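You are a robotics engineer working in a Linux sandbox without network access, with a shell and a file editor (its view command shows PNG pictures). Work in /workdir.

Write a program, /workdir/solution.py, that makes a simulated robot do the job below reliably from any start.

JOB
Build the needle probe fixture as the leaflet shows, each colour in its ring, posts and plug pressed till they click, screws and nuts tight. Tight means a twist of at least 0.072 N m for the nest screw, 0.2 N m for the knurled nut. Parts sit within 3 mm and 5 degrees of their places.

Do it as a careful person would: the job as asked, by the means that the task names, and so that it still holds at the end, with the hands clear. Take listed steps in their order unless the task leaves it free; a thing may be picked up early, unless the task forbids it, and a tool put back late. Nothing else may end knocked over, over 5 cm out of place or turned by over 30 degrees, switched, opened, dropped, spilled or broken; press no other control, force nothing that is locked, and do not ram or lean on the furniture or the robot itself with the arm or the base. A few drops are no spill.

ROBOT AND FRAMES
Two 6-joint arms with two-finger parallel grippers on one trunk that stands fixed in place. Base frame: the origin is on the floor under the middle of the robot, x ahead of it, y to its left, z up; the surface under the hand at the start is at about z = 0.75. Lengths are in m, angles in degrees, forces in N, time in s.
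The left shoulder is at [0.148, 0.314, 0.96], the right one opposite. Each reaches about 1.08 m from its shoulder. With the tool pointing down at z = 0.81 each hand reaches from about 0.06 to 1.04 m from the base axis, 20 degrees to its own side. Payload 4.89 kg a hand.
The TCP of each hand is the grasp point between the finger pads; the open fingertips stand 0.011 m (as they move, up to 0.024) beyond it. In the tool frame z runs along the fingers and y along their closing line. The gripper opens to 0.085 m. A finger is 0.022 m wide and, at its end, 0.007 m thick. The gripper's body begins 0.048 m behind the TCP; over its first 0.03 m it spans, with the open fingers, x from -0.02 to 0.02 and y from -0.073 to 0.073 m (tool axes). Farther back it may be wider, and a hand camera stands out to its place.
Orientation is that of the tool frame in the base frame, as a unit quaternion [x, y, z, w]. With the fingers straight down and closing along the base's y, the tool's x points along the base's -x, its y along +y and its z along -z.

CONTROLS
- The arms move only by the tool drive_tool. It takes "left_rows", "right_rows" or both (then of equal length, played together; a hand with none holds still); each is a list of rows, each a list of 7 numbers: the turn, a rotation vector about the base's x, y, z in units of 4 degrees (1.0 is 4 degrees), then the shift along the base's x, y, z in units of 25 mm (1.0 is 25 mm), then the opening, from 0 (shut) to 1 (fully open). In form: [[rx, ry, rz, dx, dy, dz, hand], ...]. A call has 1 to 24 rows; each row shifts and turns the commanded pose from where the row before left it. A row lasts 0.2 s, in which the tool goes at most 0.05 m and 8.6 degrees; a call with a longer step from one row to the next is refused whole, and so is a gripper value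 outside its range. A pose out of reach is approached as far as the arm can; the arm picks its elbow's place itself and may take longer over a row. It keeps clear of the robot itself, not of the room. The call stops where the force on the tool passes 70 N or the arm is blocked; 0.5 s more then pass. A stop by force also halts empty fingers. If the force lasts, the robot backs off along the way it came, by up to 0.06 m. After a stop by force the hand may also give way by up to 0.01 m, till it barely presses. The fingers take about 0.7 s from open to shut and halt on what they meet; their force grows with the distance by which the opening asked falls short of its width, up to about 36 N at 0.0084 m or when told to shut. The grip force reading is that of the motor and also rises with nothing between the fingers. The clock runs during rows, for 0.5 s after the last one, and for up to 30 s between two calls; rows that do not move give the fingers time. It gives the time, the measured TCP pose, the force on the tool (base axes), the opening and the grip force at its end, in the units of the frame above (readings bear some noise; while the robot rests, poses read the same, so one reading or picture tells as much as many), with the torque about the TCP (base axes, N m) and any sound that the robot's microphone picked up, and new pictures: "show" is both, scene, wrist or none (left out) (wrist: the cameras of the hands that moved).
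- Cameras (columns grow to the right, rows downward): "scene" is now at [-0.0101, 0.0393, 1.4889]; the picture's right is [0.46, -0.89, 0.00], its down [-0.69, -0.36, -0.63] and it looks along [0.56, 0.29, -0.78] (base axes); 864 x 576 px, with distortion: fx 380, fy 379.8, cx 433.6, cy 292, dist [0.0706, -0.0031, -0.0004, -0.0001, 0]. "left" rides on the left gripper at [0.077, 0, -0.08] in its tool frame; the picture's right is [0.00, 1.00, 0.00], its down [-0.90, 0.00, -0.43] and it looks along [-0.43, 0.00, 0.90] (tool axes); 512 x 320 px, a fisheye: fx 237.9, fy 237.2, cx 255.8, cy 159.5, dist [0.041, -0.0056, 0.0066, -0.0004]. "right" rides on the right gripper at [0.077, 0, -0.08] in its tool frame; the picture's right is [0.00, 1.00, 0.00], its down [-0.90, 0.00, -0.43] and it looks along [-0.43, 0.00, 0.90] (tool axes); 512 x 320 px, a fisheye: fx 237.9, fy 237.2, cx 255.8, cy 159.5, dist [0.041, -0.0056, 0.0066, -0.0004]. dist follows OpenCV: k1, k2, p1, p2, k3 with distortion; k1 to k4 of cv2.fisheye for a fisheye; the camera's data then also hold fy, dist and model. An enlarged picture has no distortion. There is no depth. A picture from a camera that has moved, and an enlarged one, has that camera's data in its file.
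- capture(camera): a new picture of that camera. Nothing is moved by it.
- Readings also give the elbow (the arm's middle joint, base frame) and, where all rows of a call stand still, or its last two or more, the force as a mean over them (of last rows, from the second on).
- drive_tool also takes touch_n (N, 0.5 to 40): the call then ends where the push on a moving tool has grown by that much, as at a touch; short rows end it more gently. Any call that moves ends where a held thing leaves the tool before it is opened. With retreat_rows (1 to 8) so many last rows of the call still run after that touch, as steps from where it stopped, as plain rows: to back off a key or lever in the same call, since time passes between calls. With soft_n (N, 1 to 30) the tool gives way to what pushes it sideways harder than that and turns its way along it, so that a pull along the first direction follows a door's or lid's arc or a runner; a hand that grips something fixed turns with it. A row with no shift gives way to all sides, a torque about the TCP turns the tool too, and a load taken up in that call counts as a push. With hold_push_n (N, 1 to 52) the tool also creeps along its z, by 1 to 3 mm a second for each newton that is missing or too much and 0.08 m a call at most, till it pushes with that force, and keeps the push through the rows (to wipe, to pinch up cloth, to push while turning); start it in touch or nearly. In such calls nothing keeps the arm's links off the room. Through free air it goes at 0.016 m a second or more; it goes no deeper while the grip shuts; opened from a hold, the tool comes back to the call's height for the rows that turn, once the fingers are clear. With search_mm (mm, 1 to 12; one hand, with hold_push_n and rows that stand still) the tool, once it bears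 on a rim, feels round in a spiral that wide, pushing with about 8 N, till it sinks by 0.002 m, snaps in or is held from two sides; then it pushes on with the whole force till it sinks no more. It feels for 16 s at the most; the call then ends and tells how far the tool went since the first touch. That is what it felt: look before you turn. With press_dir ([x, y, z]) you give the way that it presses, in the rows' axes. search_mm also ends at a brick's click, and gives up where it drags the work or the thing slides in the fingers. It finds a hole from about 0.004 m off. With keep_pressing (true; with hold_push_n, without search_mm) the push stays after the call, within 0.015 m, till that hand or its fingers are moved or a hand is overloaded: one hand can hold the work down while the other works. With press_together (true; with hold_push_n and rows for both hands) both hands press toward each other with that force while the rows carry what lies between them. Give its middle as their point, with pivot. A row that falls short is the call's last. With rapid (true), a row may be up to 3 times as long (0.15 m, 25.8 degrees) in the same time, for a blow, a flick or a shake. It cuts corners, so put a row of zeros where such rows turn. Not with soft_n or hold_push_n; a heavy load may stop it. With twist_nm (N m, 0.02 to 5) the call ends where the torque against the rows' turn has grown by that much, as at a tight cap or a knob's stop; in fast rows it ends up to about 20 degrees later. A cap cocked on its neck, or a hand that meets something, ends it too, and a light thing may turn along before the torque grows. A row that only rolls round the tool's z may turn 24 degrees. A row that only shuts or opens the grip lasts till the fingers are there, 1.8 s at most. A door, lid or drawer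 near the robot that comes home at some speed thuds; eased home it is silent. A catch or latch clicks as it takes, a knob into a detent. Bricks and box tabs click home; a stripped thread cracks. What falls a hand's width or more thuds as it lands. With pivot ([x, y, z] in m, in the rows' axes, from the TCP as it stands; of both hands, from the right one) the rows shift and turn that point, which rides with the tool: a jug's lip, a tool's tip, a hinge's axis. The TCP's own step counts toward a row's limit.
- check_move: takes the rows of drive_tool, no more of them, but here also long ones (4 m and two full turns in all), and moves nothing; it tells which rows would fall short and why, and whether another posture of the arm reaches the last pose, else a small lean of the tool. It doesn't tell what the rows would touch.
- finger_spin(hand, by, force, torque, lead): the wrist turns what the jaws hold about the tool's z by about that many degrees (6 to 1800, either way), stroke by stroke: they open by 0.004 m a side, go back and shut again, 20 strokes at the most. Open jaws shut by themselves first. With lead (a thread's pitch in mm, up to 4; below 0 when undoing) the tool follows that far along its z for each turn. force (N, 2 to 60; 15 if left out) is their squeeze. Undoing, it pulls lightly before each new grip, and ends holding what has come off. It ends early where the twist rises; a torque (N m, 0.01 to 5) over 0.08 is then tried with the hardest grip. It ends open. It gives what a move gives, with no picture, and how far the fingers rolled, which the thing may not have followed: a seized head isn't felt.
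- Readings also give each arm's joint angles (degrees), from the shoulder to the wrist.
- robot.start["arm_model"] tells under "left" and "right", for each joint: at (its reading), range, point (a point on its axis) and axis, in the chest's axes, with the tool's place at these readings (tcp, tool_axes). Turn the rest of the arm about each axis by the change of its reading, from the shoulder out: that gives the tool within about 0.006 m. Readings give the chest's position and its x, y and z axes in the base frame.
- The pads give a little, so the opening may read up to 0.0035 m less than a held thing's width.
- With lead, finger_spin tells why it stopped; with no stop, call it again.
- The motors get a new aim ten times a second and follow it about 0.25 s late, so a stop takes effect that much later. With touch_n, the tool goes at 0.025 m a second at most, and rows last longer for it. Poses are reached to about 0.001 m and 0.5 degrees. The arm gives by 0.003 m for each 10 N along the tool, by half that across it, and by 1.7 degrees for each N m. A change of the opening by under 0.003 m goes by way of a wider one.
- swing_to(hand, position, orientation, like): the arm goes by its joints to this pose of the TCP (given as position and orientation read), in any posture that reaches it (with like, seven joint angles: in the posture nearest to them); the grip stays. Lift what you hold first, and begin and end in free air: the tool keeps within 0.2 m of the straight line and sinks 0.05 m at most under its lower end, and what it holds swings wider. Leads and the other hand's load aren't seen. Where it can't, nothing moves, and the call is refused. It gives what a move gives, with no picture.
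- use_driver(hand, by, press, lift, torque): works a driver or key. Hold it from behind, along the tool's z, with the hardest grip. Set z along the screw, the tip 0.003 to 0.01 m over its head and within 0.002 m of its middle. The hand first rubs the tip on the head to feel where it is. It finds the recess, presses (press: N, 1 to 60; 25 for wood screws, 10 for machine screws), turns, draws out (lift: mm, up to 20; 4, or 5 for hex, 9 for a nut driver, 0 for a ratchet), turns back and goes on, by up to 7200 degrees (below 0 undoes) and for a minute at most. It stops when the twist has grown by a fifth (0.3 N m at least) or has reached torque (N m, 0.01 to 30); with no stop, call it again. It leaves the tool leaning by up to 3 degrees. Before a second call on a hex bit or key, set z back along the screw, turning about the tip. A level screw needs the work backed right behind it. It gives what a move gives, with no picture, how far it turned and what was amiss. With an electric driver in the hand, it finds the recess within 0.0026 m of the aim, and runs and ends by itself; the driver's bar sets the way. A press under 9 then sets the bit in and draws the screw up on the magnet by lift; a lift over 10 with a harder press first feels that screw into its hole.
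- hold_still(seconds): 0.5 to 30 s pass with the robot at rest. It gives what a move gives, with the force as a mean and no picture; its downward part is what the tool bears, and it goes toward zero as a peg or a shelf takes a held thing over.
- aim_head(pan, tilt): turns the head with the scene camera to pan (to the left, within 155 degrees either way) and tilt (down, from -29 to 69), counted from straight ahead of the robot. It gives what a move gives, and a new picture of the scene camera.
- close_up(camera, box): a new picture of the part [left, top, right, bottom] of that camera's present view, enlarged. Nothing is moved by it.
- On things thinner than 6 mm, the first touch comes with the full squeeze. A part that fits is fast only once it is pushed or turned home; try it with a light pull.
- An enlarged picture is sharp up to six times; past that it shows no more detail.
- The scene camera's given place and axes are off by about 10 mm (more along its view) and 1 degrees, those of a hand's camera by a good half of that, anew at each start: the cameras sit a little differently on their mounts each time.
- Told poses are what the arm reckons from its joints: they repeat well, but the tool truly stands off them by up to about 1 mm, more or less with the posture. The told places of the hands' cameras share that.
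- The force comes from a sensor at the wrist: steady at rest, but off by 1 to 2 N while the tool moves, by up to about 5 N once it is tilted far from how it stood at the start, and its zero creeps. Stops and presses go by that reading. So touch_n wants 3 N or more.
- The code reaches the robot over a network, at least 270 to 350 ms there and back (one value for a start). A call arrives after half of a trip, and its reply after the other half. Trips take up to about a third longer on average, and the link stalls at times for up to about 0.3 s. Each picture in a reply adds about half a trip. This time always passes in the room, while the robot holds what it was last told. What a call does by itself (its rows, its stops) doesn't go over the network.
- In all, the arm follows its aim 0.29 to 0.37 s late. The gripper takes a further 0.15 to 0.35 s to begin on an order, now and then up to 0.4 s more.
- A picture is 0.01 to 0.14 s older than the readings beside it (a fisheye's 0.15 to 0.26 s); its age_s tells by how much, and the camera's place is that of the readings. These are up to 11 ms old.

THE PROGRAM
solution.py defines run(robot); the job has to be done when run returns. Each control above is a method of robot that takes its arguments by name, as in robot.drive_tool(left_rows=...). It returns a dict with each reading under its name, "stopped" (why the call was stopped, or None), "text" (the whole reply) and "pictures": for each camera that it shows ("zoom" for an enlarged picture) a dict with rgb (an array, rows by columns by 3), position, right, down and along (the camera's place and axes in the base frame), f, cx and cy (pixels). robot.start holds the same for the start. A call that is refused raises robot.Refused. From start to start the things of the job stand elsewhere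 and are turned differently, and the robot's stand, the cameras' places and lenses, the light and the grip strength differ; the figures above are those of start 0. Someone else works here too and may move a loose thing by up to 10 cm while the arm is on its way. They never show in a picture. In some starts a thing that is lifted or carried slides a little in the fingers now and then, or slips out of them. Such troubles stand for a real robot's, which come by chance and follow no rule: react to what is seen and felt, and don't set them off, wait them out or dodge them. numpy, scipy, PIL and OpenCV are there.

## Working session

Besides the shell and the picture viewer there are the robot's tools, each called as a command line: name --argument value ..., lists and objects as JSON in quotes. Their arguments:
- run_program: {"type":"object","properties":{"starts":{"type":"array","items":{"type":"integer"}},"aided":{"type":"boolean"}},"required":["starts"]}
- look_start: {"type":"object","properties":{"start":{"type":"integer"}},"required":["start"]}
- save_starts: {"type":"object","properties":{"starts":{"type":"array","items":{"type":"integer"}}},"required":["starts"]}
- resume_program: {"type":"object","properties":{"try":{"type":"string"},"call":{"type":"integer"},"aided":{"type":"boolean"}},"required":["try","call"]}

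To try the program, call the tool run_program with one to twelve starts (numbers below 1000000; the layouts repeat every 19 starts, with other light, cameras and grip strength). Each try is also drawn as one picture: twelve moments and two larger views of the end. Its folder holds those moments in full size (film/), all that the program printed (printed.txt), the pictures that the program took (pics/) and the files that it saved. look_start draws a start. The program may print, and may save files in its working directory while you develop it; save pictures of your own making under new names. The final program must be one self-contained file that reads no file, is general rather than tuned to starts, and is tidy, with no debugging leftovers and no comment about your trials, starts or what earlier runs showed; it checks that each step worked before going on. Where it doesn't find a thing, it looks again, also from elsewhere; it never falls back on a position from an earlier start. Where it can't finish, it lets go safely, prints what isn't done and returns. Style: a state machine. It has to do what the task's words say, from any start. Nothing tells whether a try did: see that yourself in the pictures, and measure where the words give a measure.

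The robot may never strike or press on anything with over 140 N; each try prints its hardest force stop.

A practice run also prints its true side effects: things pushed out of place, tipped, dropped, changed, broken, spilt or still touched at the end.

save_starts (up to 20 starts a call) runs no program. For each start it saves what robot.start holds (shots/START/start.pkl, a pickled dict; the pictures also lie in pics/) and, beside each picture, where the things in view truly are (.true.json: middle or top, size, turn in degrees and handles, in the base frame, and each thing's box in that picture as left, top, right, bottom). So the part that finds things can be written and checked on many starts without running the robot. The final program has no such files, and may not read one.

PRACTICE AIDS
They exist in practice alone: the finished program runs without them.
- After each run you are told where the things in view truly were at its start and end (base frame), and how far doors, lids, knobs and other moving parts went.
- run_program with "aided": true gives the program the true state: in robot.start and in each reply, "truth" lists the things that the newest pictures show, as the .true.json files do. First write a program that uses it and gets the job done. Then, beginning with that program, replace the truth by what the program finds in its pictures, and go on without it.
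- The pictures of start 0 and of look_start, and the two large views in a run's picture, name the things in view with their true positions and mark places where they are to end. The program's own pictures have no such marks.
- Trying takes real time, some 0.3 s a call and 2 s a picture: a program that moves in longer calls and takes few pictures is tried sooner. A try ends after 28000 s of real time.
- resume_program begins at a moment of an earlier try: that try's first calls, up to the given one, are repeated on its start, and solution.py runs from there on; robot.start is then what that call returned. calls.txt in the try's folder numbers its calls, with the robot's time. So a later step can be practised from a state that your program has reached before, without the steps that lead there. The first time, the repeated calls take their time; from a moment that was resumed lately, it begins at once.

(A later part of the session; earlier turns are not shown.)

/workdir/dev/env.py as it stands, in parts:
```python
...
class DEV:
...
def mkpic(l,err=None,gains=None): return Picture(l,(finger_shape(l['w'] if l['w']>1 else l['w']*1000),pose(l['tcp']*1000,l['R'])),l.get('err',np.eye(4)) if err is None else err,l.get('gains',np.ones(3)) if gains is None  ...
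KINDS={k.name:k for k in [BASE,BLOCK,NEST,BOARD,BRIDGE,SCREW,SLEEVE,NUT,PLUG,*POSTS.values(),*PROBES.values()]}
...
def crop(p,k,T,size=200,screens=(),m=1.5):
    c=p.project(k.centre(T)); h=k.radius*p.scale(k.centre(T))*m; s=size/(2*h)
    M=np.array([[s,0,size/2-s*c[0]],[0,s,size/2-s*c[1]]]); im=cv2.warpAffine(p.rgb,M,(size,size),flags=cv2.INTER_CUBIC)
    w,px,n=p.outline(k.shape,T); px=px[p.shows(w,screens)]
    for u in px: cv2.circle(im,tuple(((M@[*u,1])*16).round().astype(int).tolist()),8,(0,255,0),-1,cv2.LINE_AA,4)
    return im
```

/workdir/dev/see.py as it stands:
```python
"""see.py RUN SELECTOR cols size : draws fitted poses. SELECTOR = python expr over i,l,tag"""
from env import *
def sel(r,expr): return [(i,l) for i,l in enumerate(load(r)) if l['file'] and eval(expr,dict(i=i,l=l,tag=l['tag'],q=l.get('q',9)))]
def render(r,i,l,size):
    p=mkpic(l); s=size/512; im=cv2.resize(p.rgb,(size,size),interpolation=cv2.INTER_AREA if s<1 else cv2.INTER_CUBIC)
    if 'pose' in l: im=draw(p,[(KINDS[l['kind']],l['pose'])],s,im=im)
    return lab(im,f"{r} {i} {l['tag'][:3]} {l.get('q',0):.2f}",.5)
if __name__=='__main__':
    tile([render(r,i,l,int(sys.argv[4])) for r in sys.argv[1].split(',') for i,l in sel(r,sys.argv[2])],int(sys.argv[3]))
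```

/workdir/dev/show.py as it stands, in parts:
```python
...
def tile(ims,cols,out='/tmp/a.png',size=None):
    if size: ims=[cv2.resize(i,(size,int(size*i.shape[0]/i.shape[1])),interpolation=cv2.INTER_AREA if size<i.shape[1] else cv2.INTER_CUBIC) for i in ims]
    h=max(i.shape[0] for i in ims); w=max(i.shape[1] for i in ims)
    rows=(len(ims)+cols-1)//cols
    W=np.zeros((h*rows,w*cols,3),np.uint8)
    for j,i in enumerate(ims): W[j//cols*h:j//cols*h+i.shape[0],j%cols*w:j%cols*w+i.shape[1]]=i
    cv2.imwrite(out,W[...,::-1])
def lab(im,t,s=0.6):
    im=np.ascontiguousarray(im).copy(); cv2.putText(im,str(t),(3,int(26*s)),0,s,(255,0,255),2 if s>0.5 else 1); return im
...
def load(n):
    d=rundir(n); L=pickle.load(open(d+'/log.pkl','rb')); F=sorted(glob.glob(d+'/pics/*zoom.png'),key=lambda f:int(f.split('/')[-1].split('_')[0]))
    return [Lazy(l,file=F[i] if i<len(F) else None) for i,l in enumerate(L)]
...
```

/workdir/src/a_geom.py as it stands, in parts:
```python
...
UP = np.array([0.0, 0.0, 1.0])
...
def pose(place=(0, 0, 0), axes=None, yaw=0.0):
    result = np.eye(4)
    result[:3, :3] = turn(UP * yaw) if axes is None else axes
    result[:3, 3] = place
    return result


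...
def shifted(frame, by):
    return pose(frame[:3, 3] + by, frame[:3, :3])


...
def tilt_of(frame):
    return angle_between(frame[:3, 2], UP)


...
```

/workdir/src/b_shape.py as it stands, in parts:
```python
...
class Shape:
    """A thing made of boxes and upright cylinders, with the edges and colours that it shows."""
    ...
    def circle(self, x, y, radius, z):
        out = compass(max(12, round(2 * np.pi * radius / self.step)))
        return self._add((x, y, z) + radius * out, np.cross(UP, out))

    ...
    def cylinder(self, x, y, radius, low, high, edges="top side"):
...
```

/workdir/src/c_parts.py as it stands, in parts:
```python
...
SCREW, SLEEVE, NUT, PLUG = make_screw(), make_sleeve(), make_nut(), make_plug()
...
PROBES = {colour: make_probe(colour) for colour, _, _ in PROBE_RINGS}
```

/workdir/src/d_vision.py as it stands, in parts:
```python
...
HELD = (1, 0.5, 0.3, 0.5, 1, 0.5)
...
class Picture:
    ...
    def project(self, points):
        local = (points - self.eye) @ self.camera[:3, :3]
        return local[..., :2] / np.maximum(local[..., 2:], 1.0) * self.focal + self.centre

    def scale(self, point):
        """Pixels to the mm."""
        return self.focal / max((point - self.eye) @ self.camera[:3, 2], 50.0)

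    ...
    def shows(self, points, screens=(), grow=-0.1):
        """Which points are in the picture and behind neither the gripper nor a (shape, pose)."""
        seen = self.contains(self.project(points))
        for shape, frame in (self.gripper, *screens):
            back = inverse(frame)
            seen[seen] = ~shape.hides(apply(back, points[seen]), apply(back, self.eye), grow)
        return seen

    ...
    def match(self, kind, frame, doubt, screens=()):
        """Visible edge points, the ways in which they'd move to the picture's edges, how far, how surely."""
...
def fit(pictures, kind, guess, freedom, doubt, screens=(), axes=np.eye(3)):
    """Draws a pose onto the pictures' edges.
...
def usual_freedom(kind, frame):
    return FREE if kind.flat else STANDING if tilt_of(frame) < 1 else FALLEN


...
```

run_program --starts '[3,7,11,18]' --aided true

```text
start 3: the program ran to its end; ended at 1753 s after 517 calls; force stops 0; side effects: none; picture: runs/018_start3/film.png
truly, at the start (base frame, m): board nest middle [0.625, 0.555, 0.756], turned -90.0 degrees; target board middle [0.528, 0.566, 0.758], turned -5.0 degrees; probe bridge middle [0.738, 0.554, 0.765], turned -43.0 degrees; red needle probe middle [0.652, 0.147, 0.783], turned -95.0 degrees; yellow needle probe middle [0.607, 0.115, 0.783], turned -95.0 degrees; green needle probe middle [0.646, 0.076, 0.783], turned -95.0 degrees; white needle probe middle [0.613, 0.187, 0.783], turned -95.0 degrees; black needle probe middle [0.605, 0.079, 0.783], turned -95.0 degrees; green needle probe middle [0.655, 0.183, 0.783], turned -95.0 degrees; red needle probe middle [0.61, 0.151, 0.783], turned -95.0 degrees; yellow needle probe middle [0.649, 0.112, 0.783],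 turned -95.0 degrees; spacer sleeve middle [0.82, 0.276, 0.765], turned 103.0 degrees; spacer sleeve middle [0.486, 0.426, 0.765], turned -167.0 degrees; knurled nut middle [0.557, 0.01, 0.757], turned -133.0 degrees; knurled nut middle [0.549, 0.318, 0.757], turned 160.0 degrees; red binding post middle [0.566, 0.401, 0.765], turned -16.0 degrees
truly, at the end (base frame, m): board nest middle [0.678, 0.349, 0.769], turned -91.0 degrees; target board middle [0.679, 0.349, 0.779], turned -91.0 degrees; probe bridge middle [0.678, 0.349, 0.799], turned -90.0 degrees; red needle probe middle [0.694, 0.336, 0.8], turned -60.0 degrees; yellow needle probe middle [0.662, 0.362, 0.8], turned -44.0 degrees; green needle probe middle [0.694, 0.362, 0.8], turned -60.0 degrees; white needle probe middle [0.662, 0.31, 0.8], turned -44.0 degrees; black needle probe middle [0.694, 0.388, 0.8], turned -136.0 degrees; green needle probe middle [0.662, 0.336, 0.8], turned -43.0 degrees; red needle probe middle [0.662, 0.388, 0.8], turned -135.0 degrees; yellow needle probe middle [0.694, 0.31, 0.8], turned -15.0 degrees; spacer sleeve middle [0.678, 0.264, 0.778], turned 102.0 degrees; spacer sleeve middle [0.678, 0.434, 0.778], turned 163.0 degrees; knurled nut middle [0.679, 0.434, 0.812], turned -159.0 degrees; knurled nut middle [0.678, 0.264, 0.812], turned -177.0 degrees; red binding post middle [0.626, 0.411, 0.77], turned -46.0 degrees
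The fixture is built.
72 cal [-1.1  6.4 -6.6 -0.  -0.1 -0.5] [679.2 349.4 750. ] -90.05 0.15
72 stock 22
452 base moved [-0.7  0.3  0.   0.   0.   0.4]
708 base moved [-1.  -0.7  0.   0.   0.  -0.5]
835   seen 0.37 [-0.4  0.4  0.   0.   0.   0. ]
1044 nut 2 True 5.91
1260 nut 2 True 5.70
1283   in hand black probe 0.63 [-0.3 -0.7  6.8  0.3  6.9 -0.1]
1292   seat black probe 10.87
1302   seat black probe 9.60
1410   seat yellow probe -1.58
1433   in hand red probe 0.56 [ 0.1 -0.5  8.   1.   7.4 -0.1]
1442   seat red probe 10.17
1452   seat red probe 1.77
1480   in hand yellow probe 0.60 [-1.4  0.5  3.1 -0.6  1.   0.1]
1490   seat yellow probe -3.41
1502   seat yellow probe -3.64
1527   in hand green probe 0.58 [ 0.2  0.6  6.8 -0.4  6.9  0.1]
1537   seat green probe 1.61
1563   in hand white probe 0.42 [-0.3 -0.   7.1 -0.1  6.7  0. ]
1599   in hand plug 0.73 [-1.5  0.1  3.8 -0.3  0.4  0.3]
1747 review []
sim 1753 real 2742 cpu 123

start 7: the program ran to its end; ended at 2685 s after 762 calls; force stops 0; side effects: none; picture: runs/018_start7/film.png
truly, at the start (base frame, m): board nest middle [0.551, 0.411, 0.756], turned -155.0 degrees; target board middle [0.847, 0.543, 0.758], turned -106.0 degrees; probe bridge middle [0.798, 0.689, 0.764], turned 28.0 degrees; red needle probe middle [0.691, 0.124, 0.783], turned -109.0 degrees; yellow needle probe middle [0.639, 0.104, 0.783], turned -109.0 degrees; green needle probe middle [0.667, 0.056, 0.783], turned -109.0 degrees; white needle probe middle [0.662, 0.172, 0.783], turned -109.0 degrees; black needle probe middle [0.628, 0.07, 0.783], turned -109.0 degrees; green needle probe middle [0.702, 0.158, 0.783], turned -109.0 degrees; red needle probe middle [0.651, 0.138, 0.783], turned -109.0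 degrees; yellow needle probe middle [0.679, 0.09, 0.783], turned -109.0 degrees; spacer sleeve middle [0.64, 0.576, 0.765], turned -80.0 degrees; spacer sleeve middle [0.557, 0.575, 0.765], turned 62.0 degrees; knurled nut middle [0.496, 0.159, 0.757], turned 5.0 degrees; knurled nut middle [0.566, 0.265, 0.757], turned 90.0 degrees; red binding post middle [0.879, 0.372, 0.765], turned -80.0 degrees
truly, at the end (base frame, m): board nest middle [0.729, 0.35, 0.769], turned 89.0 degrees; target board middle [0.729, 0.35, 0.779], turned -90.0 degrees; probe bridge middle [0.729, 0.35, 0.799], turned -90.0 degrees; red needle probe middle [0.745, 0.337, 0.8], turned -62.0 degrees; yellow needle probe middle [0.713, 0.363, 0.8], turned -99.0 degrees; green needle probe middle [0.745, 0.363, 0.8], turned -61.0 degrees; white needle probe middle [0.675, 0.167, 0.794], turned -140.0 degrees; black needle probe middle [0.745, 0.389, 0.8], turned -45.0 degrees; green needle probe middle [0.713, 0.337, 0.8], turned -60.0 degrees; red needle probe middle [0.713, 0.389, 0.8], turned -135.0 degrees; yellow needle probe middle [0.745, 0.311, 0.8], turned -32.0 degrees; spacer sleeve middle [0.729, 0.435, 0.778], turned -81.0 degrees; spacer sleeve middle [0.729, 0.265, 0.778], turned 1.0 degrees; knurled nut middle [0.729, 0.435, 0.812], turned -20.0 degrees; knurled nut middle [0.729, 0.265, 0.812], turned 67.0 degrees; red binding post middle [0.879, 0.372, 0.765], turned -80.0 degrees
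Not done: white probe, plug, black post, red post
844   in hand red probe 0.64 [ 1.7 -0.2  4.7  0.7  6.9 -0.2]
1853   seat red probe 4.50
1856   in hand red probe 0.61 [-2.6  0.3  0.9 -0.4 -2.2  0.1]
1864   seat red probe 2.93
1874   seat red probe 1.64
1907   seat yellow probe 16.66
1909   in hand yellow probe 0.56 [ 1.4 -0.3  4.3  0.3  7.3 -0.1]
1918   seat yellow probe 3.39
1928   seat yellow probe 3.66
1939   seat yellow probe 3.09
1949   seat yellow probe 3.68
1958   seat yellow probe 12.54
1960 put back yellow probe
1993   in hand yellow probe 0.57 [ 0.6 -0.3  5.3  1.1  6.3 -0.2]
2002   seat yellow probe 2.56
2012   seat yellow probe 2.57
2022   seat yellow probe 3.71
2033   seat yellow probe 1.94
2058   in hand green probe 0.59 [ 1.1  0.2  4.9  0.6  7.5 -0.1]
2066   seat green probe 12.28
2068   in hand green probe 0.58 [-4.4  0.2 -3.5 -0.3 -9.4  0. ]
2076   seat green probe 15.95
2085   seat green probe 15.52
2096   seat green probe -2.07
2122   in hand white probe 0.33 [ 1.5  0.2  5.7  0.3  6.8 -0. ]
2122 put back white probe
2156   in hand white probe 0.34 [ 1.   0.7  5.1 -0.2  6.8  0. ]
2156 put back white probe
2191   in hand white probe 0.38 [-18.2   0.5  -3.4  -0.1 -31.   -0. ]
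2201   seat white probe 25.56
2204   in hand white probe 0.41 [ 0.4  0.2  0.   0.  -0.   0. ]
2211   seat white probe 11.66
2213   in hand white probe 0.41 [  9.6   0.2 -11.7  -0.1   1.1  -0.1]
2213 put back white probe
2233   seen 0.04 [ 2.1 -3.7  0.   0.   0.   0. ]
2285   in hand white probe 0.23 [ 7.1 -0.2 -5.1  0.3 13.3 -0.5]
2285 put back white probe
2322   in hand white probe 0.22 [ 9.3  0.6 -8.8  0.1 16.2 -0.1]
2322 put back white probe
2341 no plan white probe [656.2 187.  791.3] 89.73
2402   in hand white probe 0.39 [ -2.8  -0.6  -3.6   0.7 -12.8  -0.6]
2402 base moved [-0.5 -0.3  0.   0.   0.  -0.2]
2412   seat white probe 35.71
2414   in hand white probe 0.14 [12.1  0.4 -4.9  0.3 29.3 -0.2]
2414 put back white probe
2434 no plan white probe [657.  188.5 793.5] 93.05
2598 no plan white probe [933.9 205.9 751.5] 83.66
sim 2685 real 4089 cpu 495

start 11: the program ran to its end; ended at 2110 s after 512 calls; force stops 0; side effects: none; picture: runs/018_start11/film.png
truly, at the start (base frame, m): board nest middle [0.6, 0.551, 0.756], turned -67.0 degrees; target board middle [0.53, 0.758, 0.769], turned 157.0 degrees; probe bridge middle [0.846, 0.63, 0.756], turned 152.0 degrees; red needle probe middle [0.641, 0.141, 0.783], turned -99.0 degrees; yellow needle probe middle [0.594, 0.112, 0.783], turned -99.0 degrees; green needle probe middle [0.629, 0.07, 0.783], turned -99.0 degrees; white needle probe middle [0.605, 0.183, 0.783], turned -99.0 degrees; black needle probe middle [0.588, 0.076, 0.783], turned -99.0 degrees; green needle probe middle [0.647, 0.176, 0.783], turned -99.0 degrees; red needle probe middle [0.599, 0.147, 0.783], turned -99.0 degrees; yellow needle probe middle [0.635, 0.105, 0.783], turned -99.0 degrees; spacer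 sleeve middle [0.496, 0.51, 0.765], turned 26.0 degrees; spacer sleeve middle [0.801, 0.447, 0.765], turned -68.0 degrees; knurled nut middle [0.532, 0.042, 0.757], turned 115.0 degrees; knurled nut middle [0.622, -0.012, 0.757], turned -41.0 degrees; red binding post middle [0.564, 0.282, 0.765], turned 87.0 degrees
truly, at the end (base frame, m): board nest middle [0.678, 0.35, 0.769], turned -90.0 degrees; target board middle [0.678, 0.35, 0.779], turned -90.0 degrees; probe bridge middle [0.678, 0.351, 0.799], turned -90.0 degrees; red needle probe middle [0.641, 0.141, 0.783], turned -99.0 degrees; yellow needle probe middle [0.594, 0.112, 0.783], turned -99.0 degrees; green needle probe middle [0.629, 0.069, 0.783], turned -99.0 degrees; white needle probe middle [0.605, 0.183, 0.783], turned -99.0 degrees; black needle probe middle [0.476, -0.013, 0.756], turned -53.0 degrees; green needle probe middle [0.647, 0.176, 0.783], turned -99.0 degrees; red needle probe middle [0.599, 0.147, 0.783], turned -99.0 degrees; yellow needle probe middle [0.635, 0.105, 0.783], turned -99.0 degrees; spacer sleeve middle [0.678, 0.265, 0.778], turned 1.0 degrees; spacer sleeve middle [0.678, 0.436, 0.778], turned -134.0 degrees; knurled nut middle [0.679, 0.265, 0.812], turned 89.0 degrees; knurled nut middle [0.678, 0.435, 0.812], turned -71.0 degrees; red binding post middle [0.564, 0.282, 0.765], turned 87.0 degrees
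Not done: black probe, green probe, red probe, yellow probe, red probe, yellow probe, green probe, white probe, plug, black post, red post
72 cal [-3.9  6.6 -2.5 -0.3 -0.3 -0.2] [680.  350.2 749.8] -89.98 0.14
72 stock 22
418 base moved [-0.3  0.5  0.   0.   0.   0.3]
619   stroke 48 0
652   stroke 4 0
674   stroke 4 0
703   stroke 4 0
722   stroke 4 0
748   stroke 4 0
994 base moved [-0.7 -0.5  0.   0.   0.  -0.4]
1002   seat board 3.10
1013   seat board 2.27
1023   seat board 2.90
1033   seat board 4.61
1079   seat sleeve -1.96
1090   seat sleeve 9.02
1092 base moved [-0.6  0.1  0.   0.   0.   0.1]
1102   seat sleeve -1.83
1112   seat sleeve 38.25
1114   in hand sleeve 0.41 [ 0.3  0.4 -0.   0.1  0.  -0. ]
1121   seat sleeve 31.54
1130   seat sleeve 39.40
1131 put back sleeve
1199 base moved [-0.3  0.2  0.   0.   0.   0.3]
1459 nut 2 True 5.55
1669 nut 2 True 6.41
1692   in hand black probe 0.61 [ 0.1 -0.6  7.4  0.7  7.1 -0.1]
1701   seat black probe 11.24
1703   in hand black probe 0.63 [-2.1  0.5  0.8  0.1 -2.8 -0. ]
1711   seat black probe 10.88
1713   in hand black probe 0.62 [-2.5  0.   0.6 -0.3 -2.2  0. ]
1720   seat black probe 9.66
1730   seat black probe 10.12
1740   seat black probe 10.99
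1749   seat black probe 10.06
1751 put back black probe
1766   seen 0.11 [-2.7 -1.1  0.   0.   0.   0. ]
1770 no plan black probe [455.1 -29.9 751.2] 87.01
1800 no plan black probe [455.5 -27.2 756.6] 94.66
2030   seen 0.37 [-1.3 -4.5  0.   0.   0.  -0. ]
2079   seen 0.00 [0.8 0.1 0.  0.  0.  0. ]
2096   seen 0.12 [-3.1 -3.5  0.   0.   0.  -0. ]
sim 2110 real 3340 cpu 357

start 18: the program ran to its end; ended at 1044 s after 253 calls; force stops 0; side effects: none; picture: runs/018_start18/film.png
truly, at the start (base frame, m): board nest middle [0.464, 0.456, 0.756], turned -38.0 degrees; target board middle [0.446, 0.582, 0.758], turned -21.0 degrees; probe bridge middle [0.797, 0.657, 0.764], turned 163.0 degrees; red needle probe middle [0.653, 0.17, 0.783], turned -89.0 degrees; yellow needle probe middle [0.612, 0.133, 0.783], turned -89.0 degrees; green needle probe middle [0.654, 0.098, 0.783], turned -89.0 degrees; white needle probe middle [0.61, 0.205, 0.783], turned -89.0 degrees; black needle probe middle [0.612, 0.097, 0.783], turned -89.0 degrees; green needle probe middle [0.652, 0.206, 0.783], turned -89.0 degrees; red needle probe middle [0.611, 0.169, 0.783], turned -89.0 degrees; yellow needle probe middle [0.654, 0.134, 0.783], turned -89.0 degrees; spacer sleeve middle [0.837, 0.361, 0.765], turned -25.0 degrees; spacer sleeve middle [0.712, 0.794, 0.765], turned 23.0 degrees; knurled nut middle [0.595, -0.028, 0.757], turned 180.0 degrees; knurled nut middle [0.489, 0.016, 0.757], turned 12.0 degrees; red binding post middle [0.711, -0.002, 0.765], turned 65.0 degrees
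truly, at the end (base frame, m): board nest middle [0.678, 0.349, 0.769], turned 89.0 degrees; target board middle [0.678, 0.349, 0.779], turned -90.0 degrees; probe bridge middle [0.797, 0.657, 0.764], turned 163.0 degrees; red needle probe middle [0.653, 0.17, 0.783], turned -89.0 degrees; yellow needle probe middle [0.612, 0.133, 0.783], turned -89.0 degrees; green needle probe middle [0.654, 0.098, 0.783], turned -89.0 degrees; white needle probe middle [0.61, 0.205, 0.783], turned -89.0 degrees; black needle probe middle [0.612, 0.097, 0.783], turned -89.0 degrees; green needle probe middle [0.652, 0.206, 0.783], turned -89.0 degrees; red needle probe middle [0.611, 0.169, 0.783], turned -89.0 degrees; yellow needle probe middle [0.654, 0.134, 0.783], turned -89.0 degrees; spacer sleeve middle [0.678, 0.435, 0.778], turned -25.0 degrees; spacer sleeve middle [0.712, 0.794, 0.765], turned 23.0 degrees; nest screw middle [0.678, 0.405, 0.767], turned -133.0 degrees; nest screw middle [0.678, 0.293, 0.767], turned 127.0 degrees; knurled nut middle [0.595, -0.028, 0.757], turned 180.0 degrees
Not done: sleeve, bridge, nut, nut, black probe, green probe, red probe, yellow probe, red probe, yellow probe, green probe, white probe, plug, black post, red post
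71 cal [-4.6  6.3 -9.1 -0.1  0.1  0.1] [679.1 349.2 749.1] -90.09 0.11
71 stock 22
363   stroke 48 0
387   stroke 4 0
460   in hand screw 0.74 [-0.9 -0.6  0.6 -0.5 -2.6  0.1]
460 base moved [-1.  -0.   0.   0.   0.   0.6]
714 base moved [-1.  -0.2  0.   0.   0.  -0.6]
768   seen 0.40 [ 0.1 -0.1  0.   0.   0.  -0. ]
785   seen 0.41 [0.4 0.2 0.  0.  0.  0. ]
906 grasp failed sleeve 0.12 0.00
919   seen 0.35 [ -0.8   5.5   6.7 -26.7   0.2  -0.8]
954 grasp failed sleeve 0.09 0.00
969   seen 0.23 [-0.3  1.9  0.5 -1.4  0.   0.5]
975 no plan sleeve [699.3 405.2 780.1] 90.97
1011 no plan sleeve [621.6 312.4 775.9] 89.12
sim 1044 real 1540 cpu 221
```

```bash
cd /workdir/dev; python3 see.py 18_3 "'probe' in l.get('kind','') and tag[:3]=='PLA'" 5 380
```

```text
(no output)
```

View /tmp/a.png

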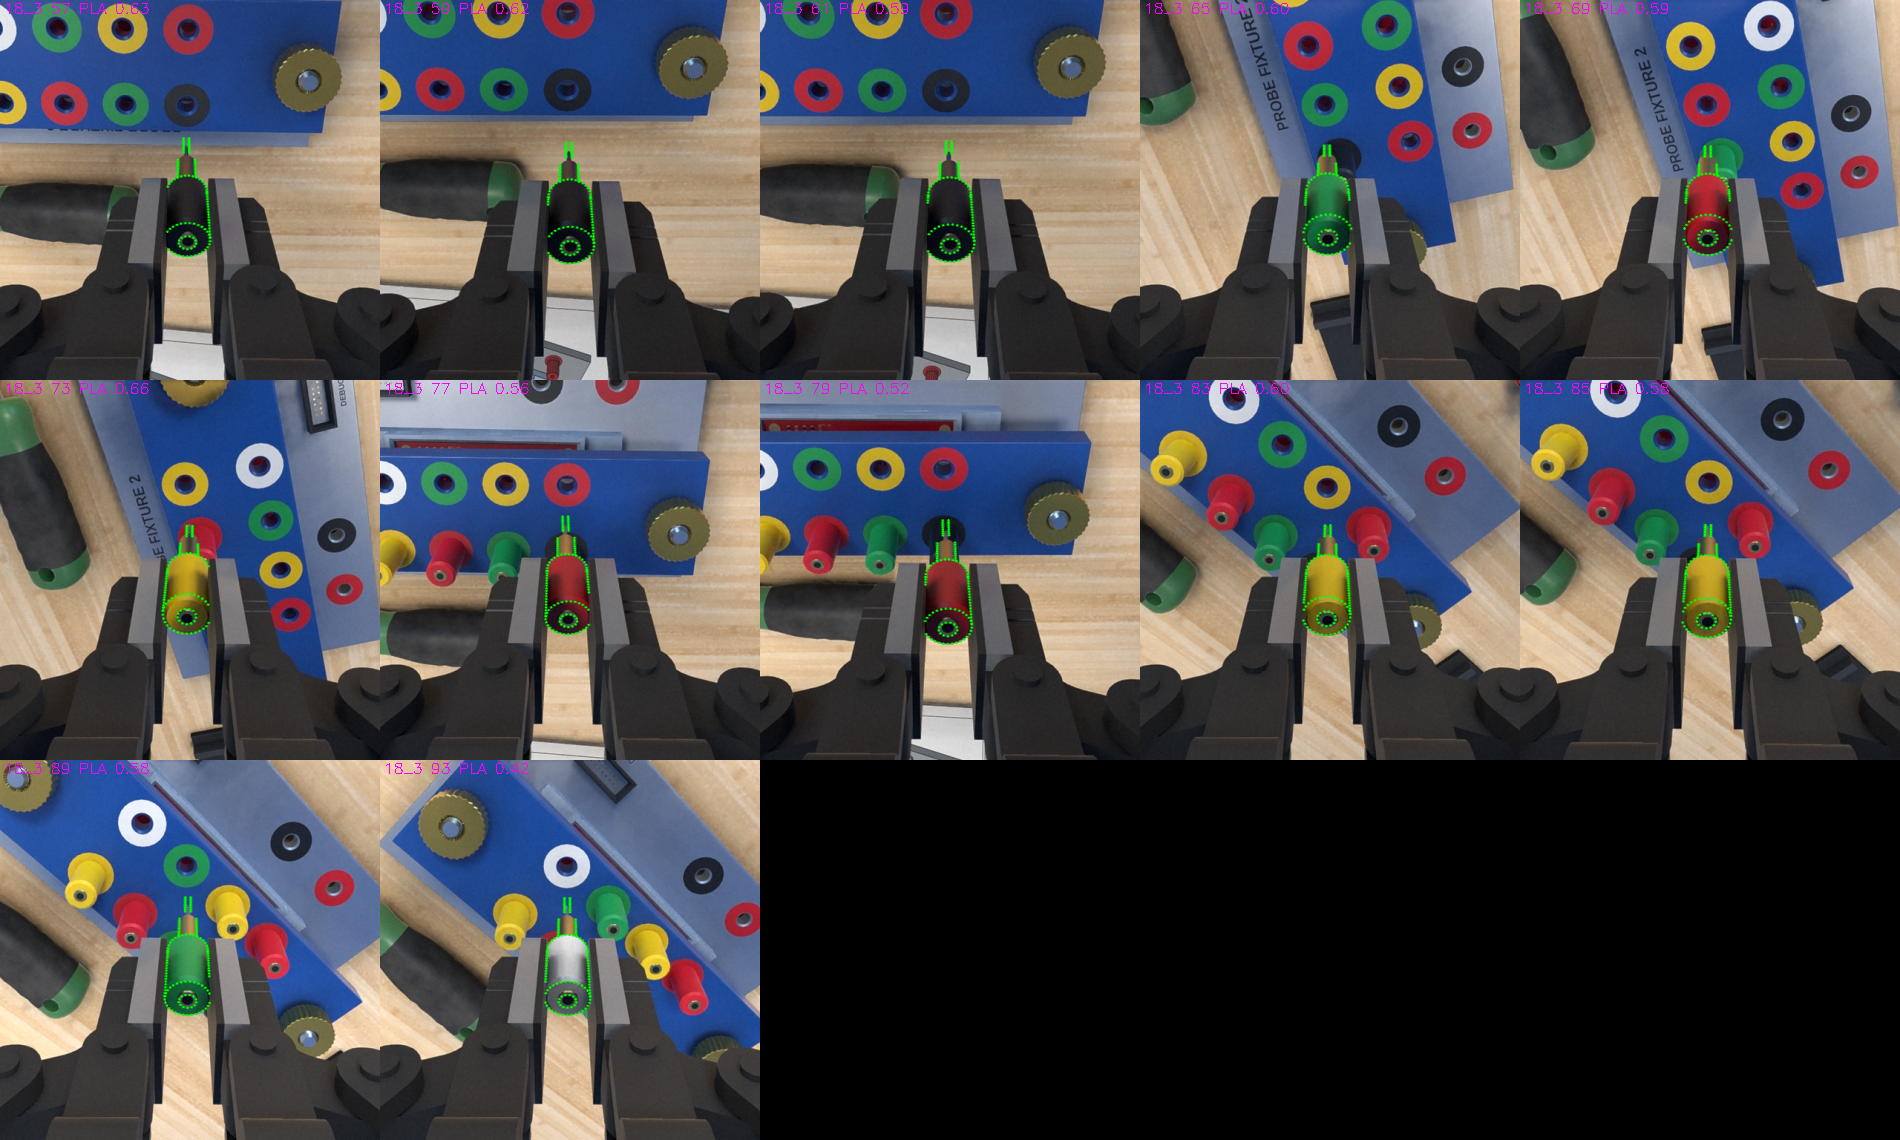

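```bash
cd /workdir/dev; cat > t3.py <<'E'
from env import *
ims=[]
for r,idx in (('18_3',(57,65,93)),):
    L=load(r)
    for i in idx:
        l=L[i]; p=mkpic(l); k=KINDS[l['kind']]
        ims.append(crop(p,k,l['guess']@pose((0,0,0)),600,m=0.62))
L=load('18_11')
print([(i,l['tag'][:3],round(l.get('q',0),2)) for i,l in enumerate(L) if i>80])
k=PROBES['black']
for i,l in enumerate(L):
    if l['t']>1760 and l['file']:
        p=mkpic(l); c=np.array([476,-13,756.])
        if p.shows(c[None])[0]:
            print(i,p.scale(c))
            if len(ims)<6 and p.scale(c)>1.6:
                u=p.project(c); s=600/(80*p.scale(c)); M=np.array([[s,0,300-s*u[0]],[0,s,300-s*u[1]]]); ims.append(lab(cv2.warpAffine(p.rgb,M,(600,600),flags=cv2.INTER_CUBIC),i))
tile(ims,3)
E
python3 t3.py
```

```text
[(81, 'PLA', 0.58), (82, 'PLA', 0.84), (83, 'PLA', 0.59), (84, 'PLA', 0.87), (85, 'PLA', 0.56), (86, 'PLA', 0.86), (87, 'APP', 0.11), (88, 'SEA', 0), (89, 'SEA', 0), (90, 'SEA', 0), (91, 'SEA', 0), (92, 'SEA', 0), (93, 'SEA', 0), (94, 'SEA', 0), (95, 'SEA', 0), (96, 'SEA', 0), (97, 'SEA', 0), (98, 'SEA', 0), (99, 'APP', 0.37), (100, 'SEA', 0), (101, 'APP', 0.47), (102, 'PLA', 0.6), (103, 'APP', 0.0), (104, 'SEA', 0), (105, 'APP', 0.12), (106, 'SEA', 0)]
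88 2.20551248756532
89 1.7199386748232754
90 1.7258722924277152
91 1.712498578795257
92 1.6407709875580887
93 1.6050853717207905
94 1.395244583253039
```

View /tmp/a.png

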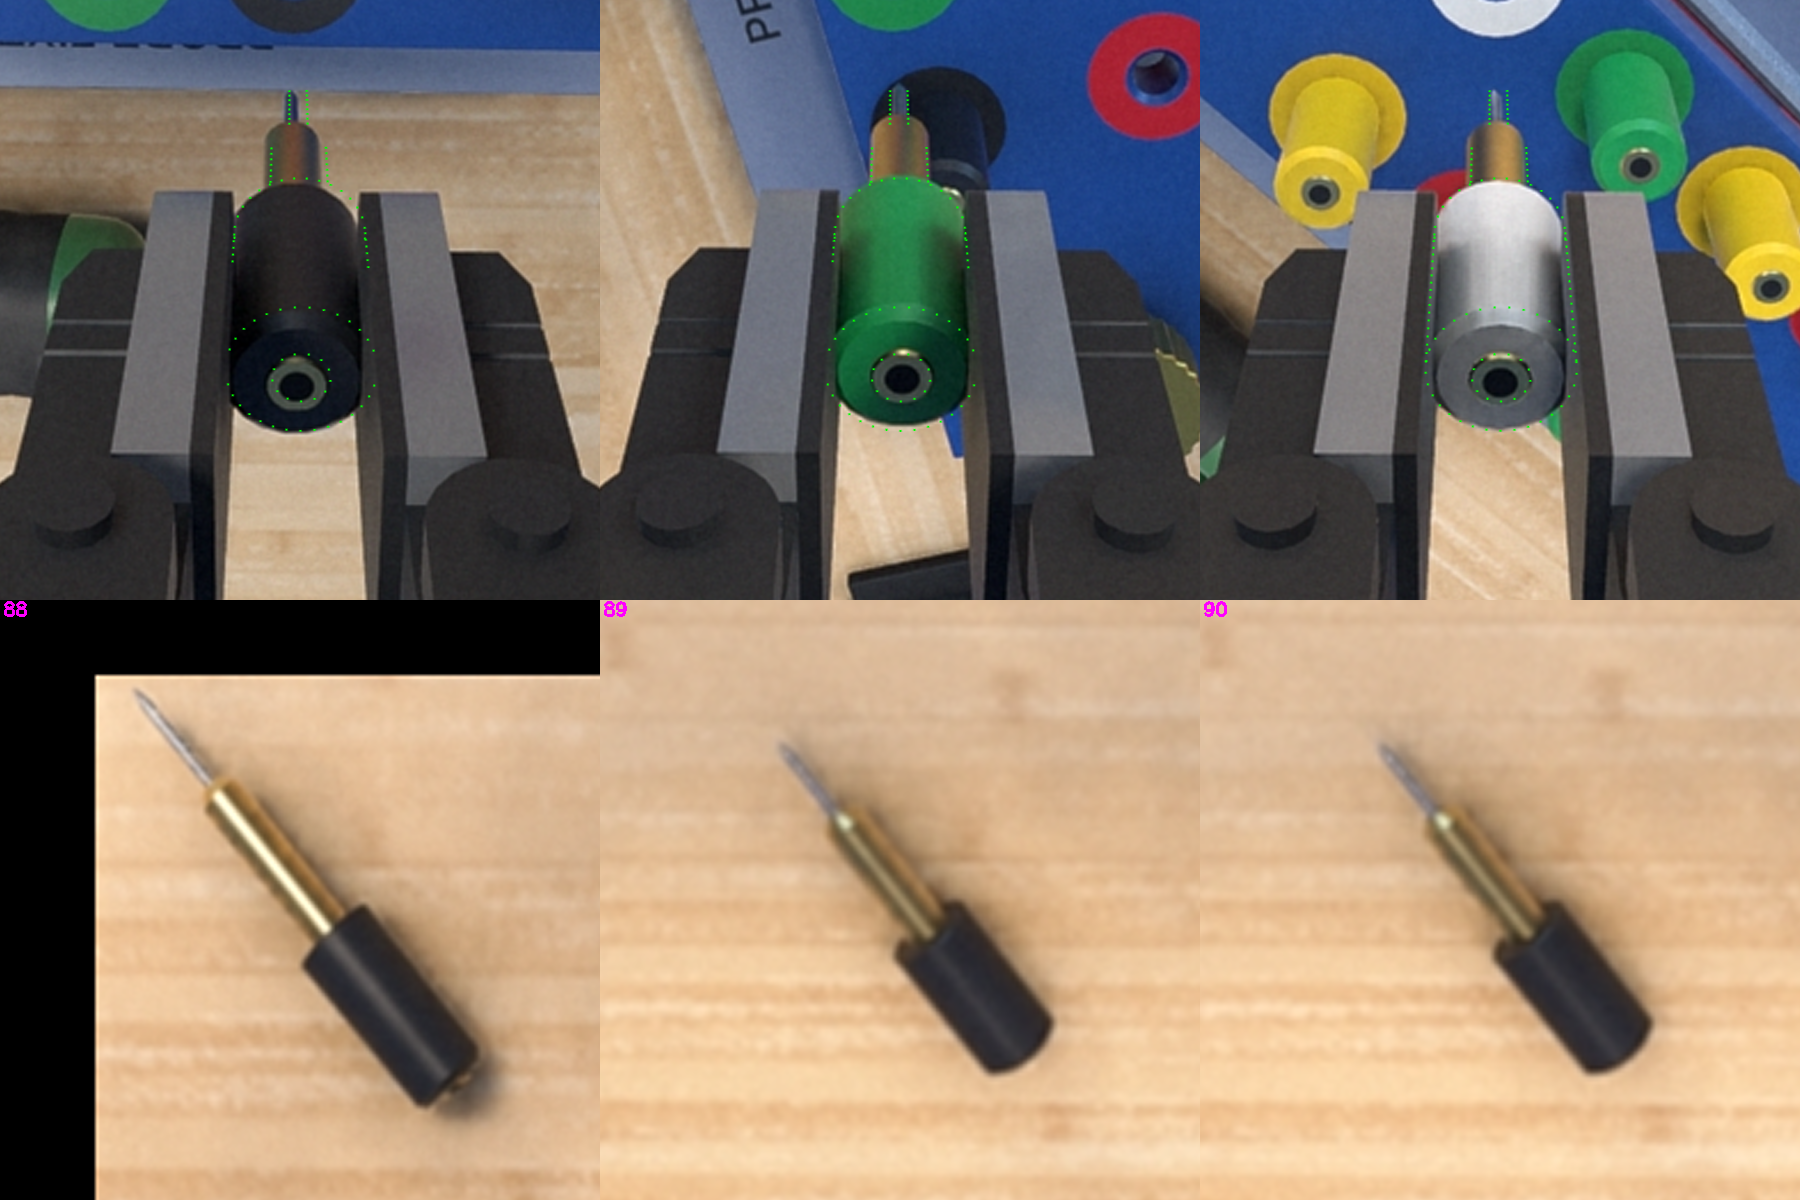

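```bash
cd /workdir/dev; cat > tune.py <<'E'
from env import *
import copy
DEV.quiet=True
def screens_of(l,kind,frame):
    return [(KINDS[n].shape,T) for n,T,_ in l['things'] if not (n==kind.name and (np.linalg.norm(T[:3,3]-frame[:3,3])<12))]
def dataset(runs,test,most=14):
    out={'APP':[],'PLA':[],'CHE':[]}
    for r in runs:
        L=load(r)
        for i,l in enumerate(L):
            t=l['tag'][:3]
            if t in out and l['file'] and test(l.get('kind','')) and tilt_of(l['guess'])<1.5 and l['q']>.3:
                if t=='PLA' and L[i-1]['tag'][:3]!='APP': continue
                out[t].append((r,i,l))
    D=[]
    for t,v in out.items():
        for r,i,l in [v[j] for j in sorted(set(np.linspace(0,len(v)-1,most).astype(int)))] if v else []:
            k=KINDS[l['kind']]
            D.append(dict(id=f'{r}:{i}',t=t,p=mkpic(l),k=k,g=l['guess'],fr={'APP':usual_freedom(k,l['guess']),'PLA':HELD,'CHE':(.4,.4,3 if k in (NUT,SCREW) else .3,.5,.5,.5)}[t],ax=l['R'] if t=='PLA' else np.eye(3),sc=[] if t=='PLA' else screens_of(l,k,l['guess'])))
            if t=='CHE' and k in (NUT,SCREW): D[-1]['g']=shifted(l['guess'],UP*(l['pose'][2,3]-l['guess'][2,3]))
    return D
def withshape(k,s):
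    k=copy.copy(k); s.spots,s.colours=k.shape.spots,k.shape.colours; k.shape=s; return k
def tune(D,expr,P,fixed=(),rounds=3):
    mk=lambda P: eval(expr,globals(),P)
    for it in range(rounds):
        for d in D: d['T']=fit([d['p']],withshape(d['k'],mk(P)),d['g'],d['fr'],1.2,d['sc'],d['ax'])
        def score(P,doubt=.25):
            s=mk(P); return np.mean([np.sum(x:=d['p'].match(withshape(d['k'],s),d['T'],doubt)[3])/max(len(x),1) for d in D])
        best=score(P)
        if it==0: print('start',round(best,3))
        for n in P:
            if n in fixed: continue
            for st in ((.4,.15),(.15,.06),(.06,))[it]:
                for sg in (1,-1):
                    while (s:=score({**P,n:P[n]+sg*st}))>best+2e-4: best=s; P[n]+=sg*st
        print(round(best,3),{n:round(v,2) for n,v in P.items()})
if __name__=='__main__':
    R=['18_3','18_7','18_11','18_18']; w=sys.argv[1]
    if w=='probe': tune(dataset(R,lambda n:'probe' in n),'Shape(1.2).cylinder(0,0,r,z0,z1,"top side foot").cylinder(0,0,r2,z1,z2,"top").cylinder(0,0,r3,z2,z3,"top").circle(0,0,r4,z3).cylinder(0,0,rb,zb,z0,"side foot").cylinder(0,0,rn,1,zb,"side")',dict(r=6,z0=32,z1=52,r2=5,z2=53,r3=2.5,z3=54,r4=1.6,rb=3,zb=12,rn=.8))
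    if w=='sleeve': tune(dataset(R,lambda n:'sleeve' in n),'Shape(1.5).cylinder(0,0,r,z0,z1,"top side foot").circle(0,0,r2,z1)',dict(r=9,z0=0,z1=30,r2=4.5))
    if w=='nut': tune(dataset(R,lambda n:'nut' in n),'Shape(1.5).cylinder(0,0,r,z0,z1,"top side foot").circle(0,0,r2,z1).cylinder(0,0,r3,0,z0,"side foot")',dict(r=12.3,z0=4,z1=14,r2=4.4,r3=8))
    if w=='post': tune(dataset(R,lambda n:'post' in n),'Shape(1.2).cylinder(0,0,r,z0,z1,"top side foot").circle(0,0,r2,z1).cylinder(0,0,r3,0,z0,"side")',dict(r=7.15,z0=8,z1=30,r2=2,r3=2.9))
    if w=='screw': tune(dataset(R+['12_0','12_1'],lambda n:'screw' in n),'Shape(0.8).cylinder(0,0,r,z0,z1,"top side foot").cylinder(0,0,r2,z1,z2,"top").circle(0,0,r4,z2).cylinder(0,0,r3,z3,z0,"side foot")',dict(r=4.46,z0=12,z1=15.1,r2=3.55,z2=16,r3=2.48,z3=.4,r4=2.8))
E
(timeout 560 python3 tune.py probe > /tmp/o1 2>&1 &) ; for k in sleeve nut post screw; do echo $k; timeout 130 python3 tune.py $k; done; cat /tmp/o1
```

```text
sleeve
start 0.734
0.742 {'r': 9, 'z0': 0.25, 'z1': 29.85, 'r2': 4.5}
0.748 {'r': 9, 'z0': 0.4, 'z1': 29.79, 'r2': 4.56}
0.75 {'r': 9, 'z0': 0.46, 'z1': 29.73, 'r2': 4.56}
nut
start 0.44
0.468 {'r': 12.45, 'z0': 4.25, 'z1': 13.85, 'r2': 4.25, 'r3': 8}
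0.482 {'r': 12.54, 'z0': 4.46, 'z1': 13.85, 'r2': 4.31, 'r3': 8}
0.486 {'r': 12.54, 'z0': 4.52, 'z1': 13.85, 'r2': 4.31, 'r3': 8}
post
start 0.589
0.591 {'r': 7.15, 'z0': 8, 'z1': 29.85, 'r2': 2, 'r3': 2.9}
0.6 {'r': 7.09, 'z0': 7.91, 'z1': 29.85, 'r2': 1.94, 'r3': 2.9}
0.602 {'r': 7.09, 'z0': 7.85, 'z1': 29.85, 'r2': 1.94, 'r3': 2.9}
screw
start 0.585
0.6 {'r': 4.46, 'z0': 11.75, 'z1': 15.1, 'r2': 3.7, 'z2': 16, 'r3': 2.48, 'z3': 1.2, 'r4': 2.8}
0.614 {'r': 4.46, 'z0': 11.75, 'z1': 15.04, 'r2': 3.64, 'z2': 16, 'r3': 2.54, 'z3': 1.2, 'r4': 2.86}
0.613 {'r': 4.46, 'z0': 11.75, 'z1': 15.04, 'r2': 3.64, 'z2': 16, 'r3': 2.54, 'z3': 1.2, 'r4': 2.86}
start 0.432
0.544 {'r': 6.25, 'z0': 31.45, 'z1': 52.25, 'r2': 5.25, 'z2': 53.55, 'r3': 2.5, 'z3': 54, 'r4': 1.45, 'rb': 3, 'zb': 12, 'rn': 0.8}
0.588 {'r': 6.25, 'z0': 31.39, 'z1': 52.25, 'r2': 5.31, 'z2': 53.49, 'r3': 2.44, 'z3': 54.06, 'r4': 1.45, 'rb': 3, 'zb': 12.06, 'rn': 0.65}
0.589 {'r': 6.25, 'z0': 31.39, 'z1': 52.25, 'r2': 5.31, 'z2': 53.49, 'r3': 2.44, 'z3': 54.06, 'r4': 1.45, 'rb': 3, 'zb': 12.06, 'rn': 0.65}
```

```bash
cd /workdir/dev; python3 see.py 18_11,18_18 "l.get('kind','')=='sleeve'" 6 320
```

```text
(no output)
```

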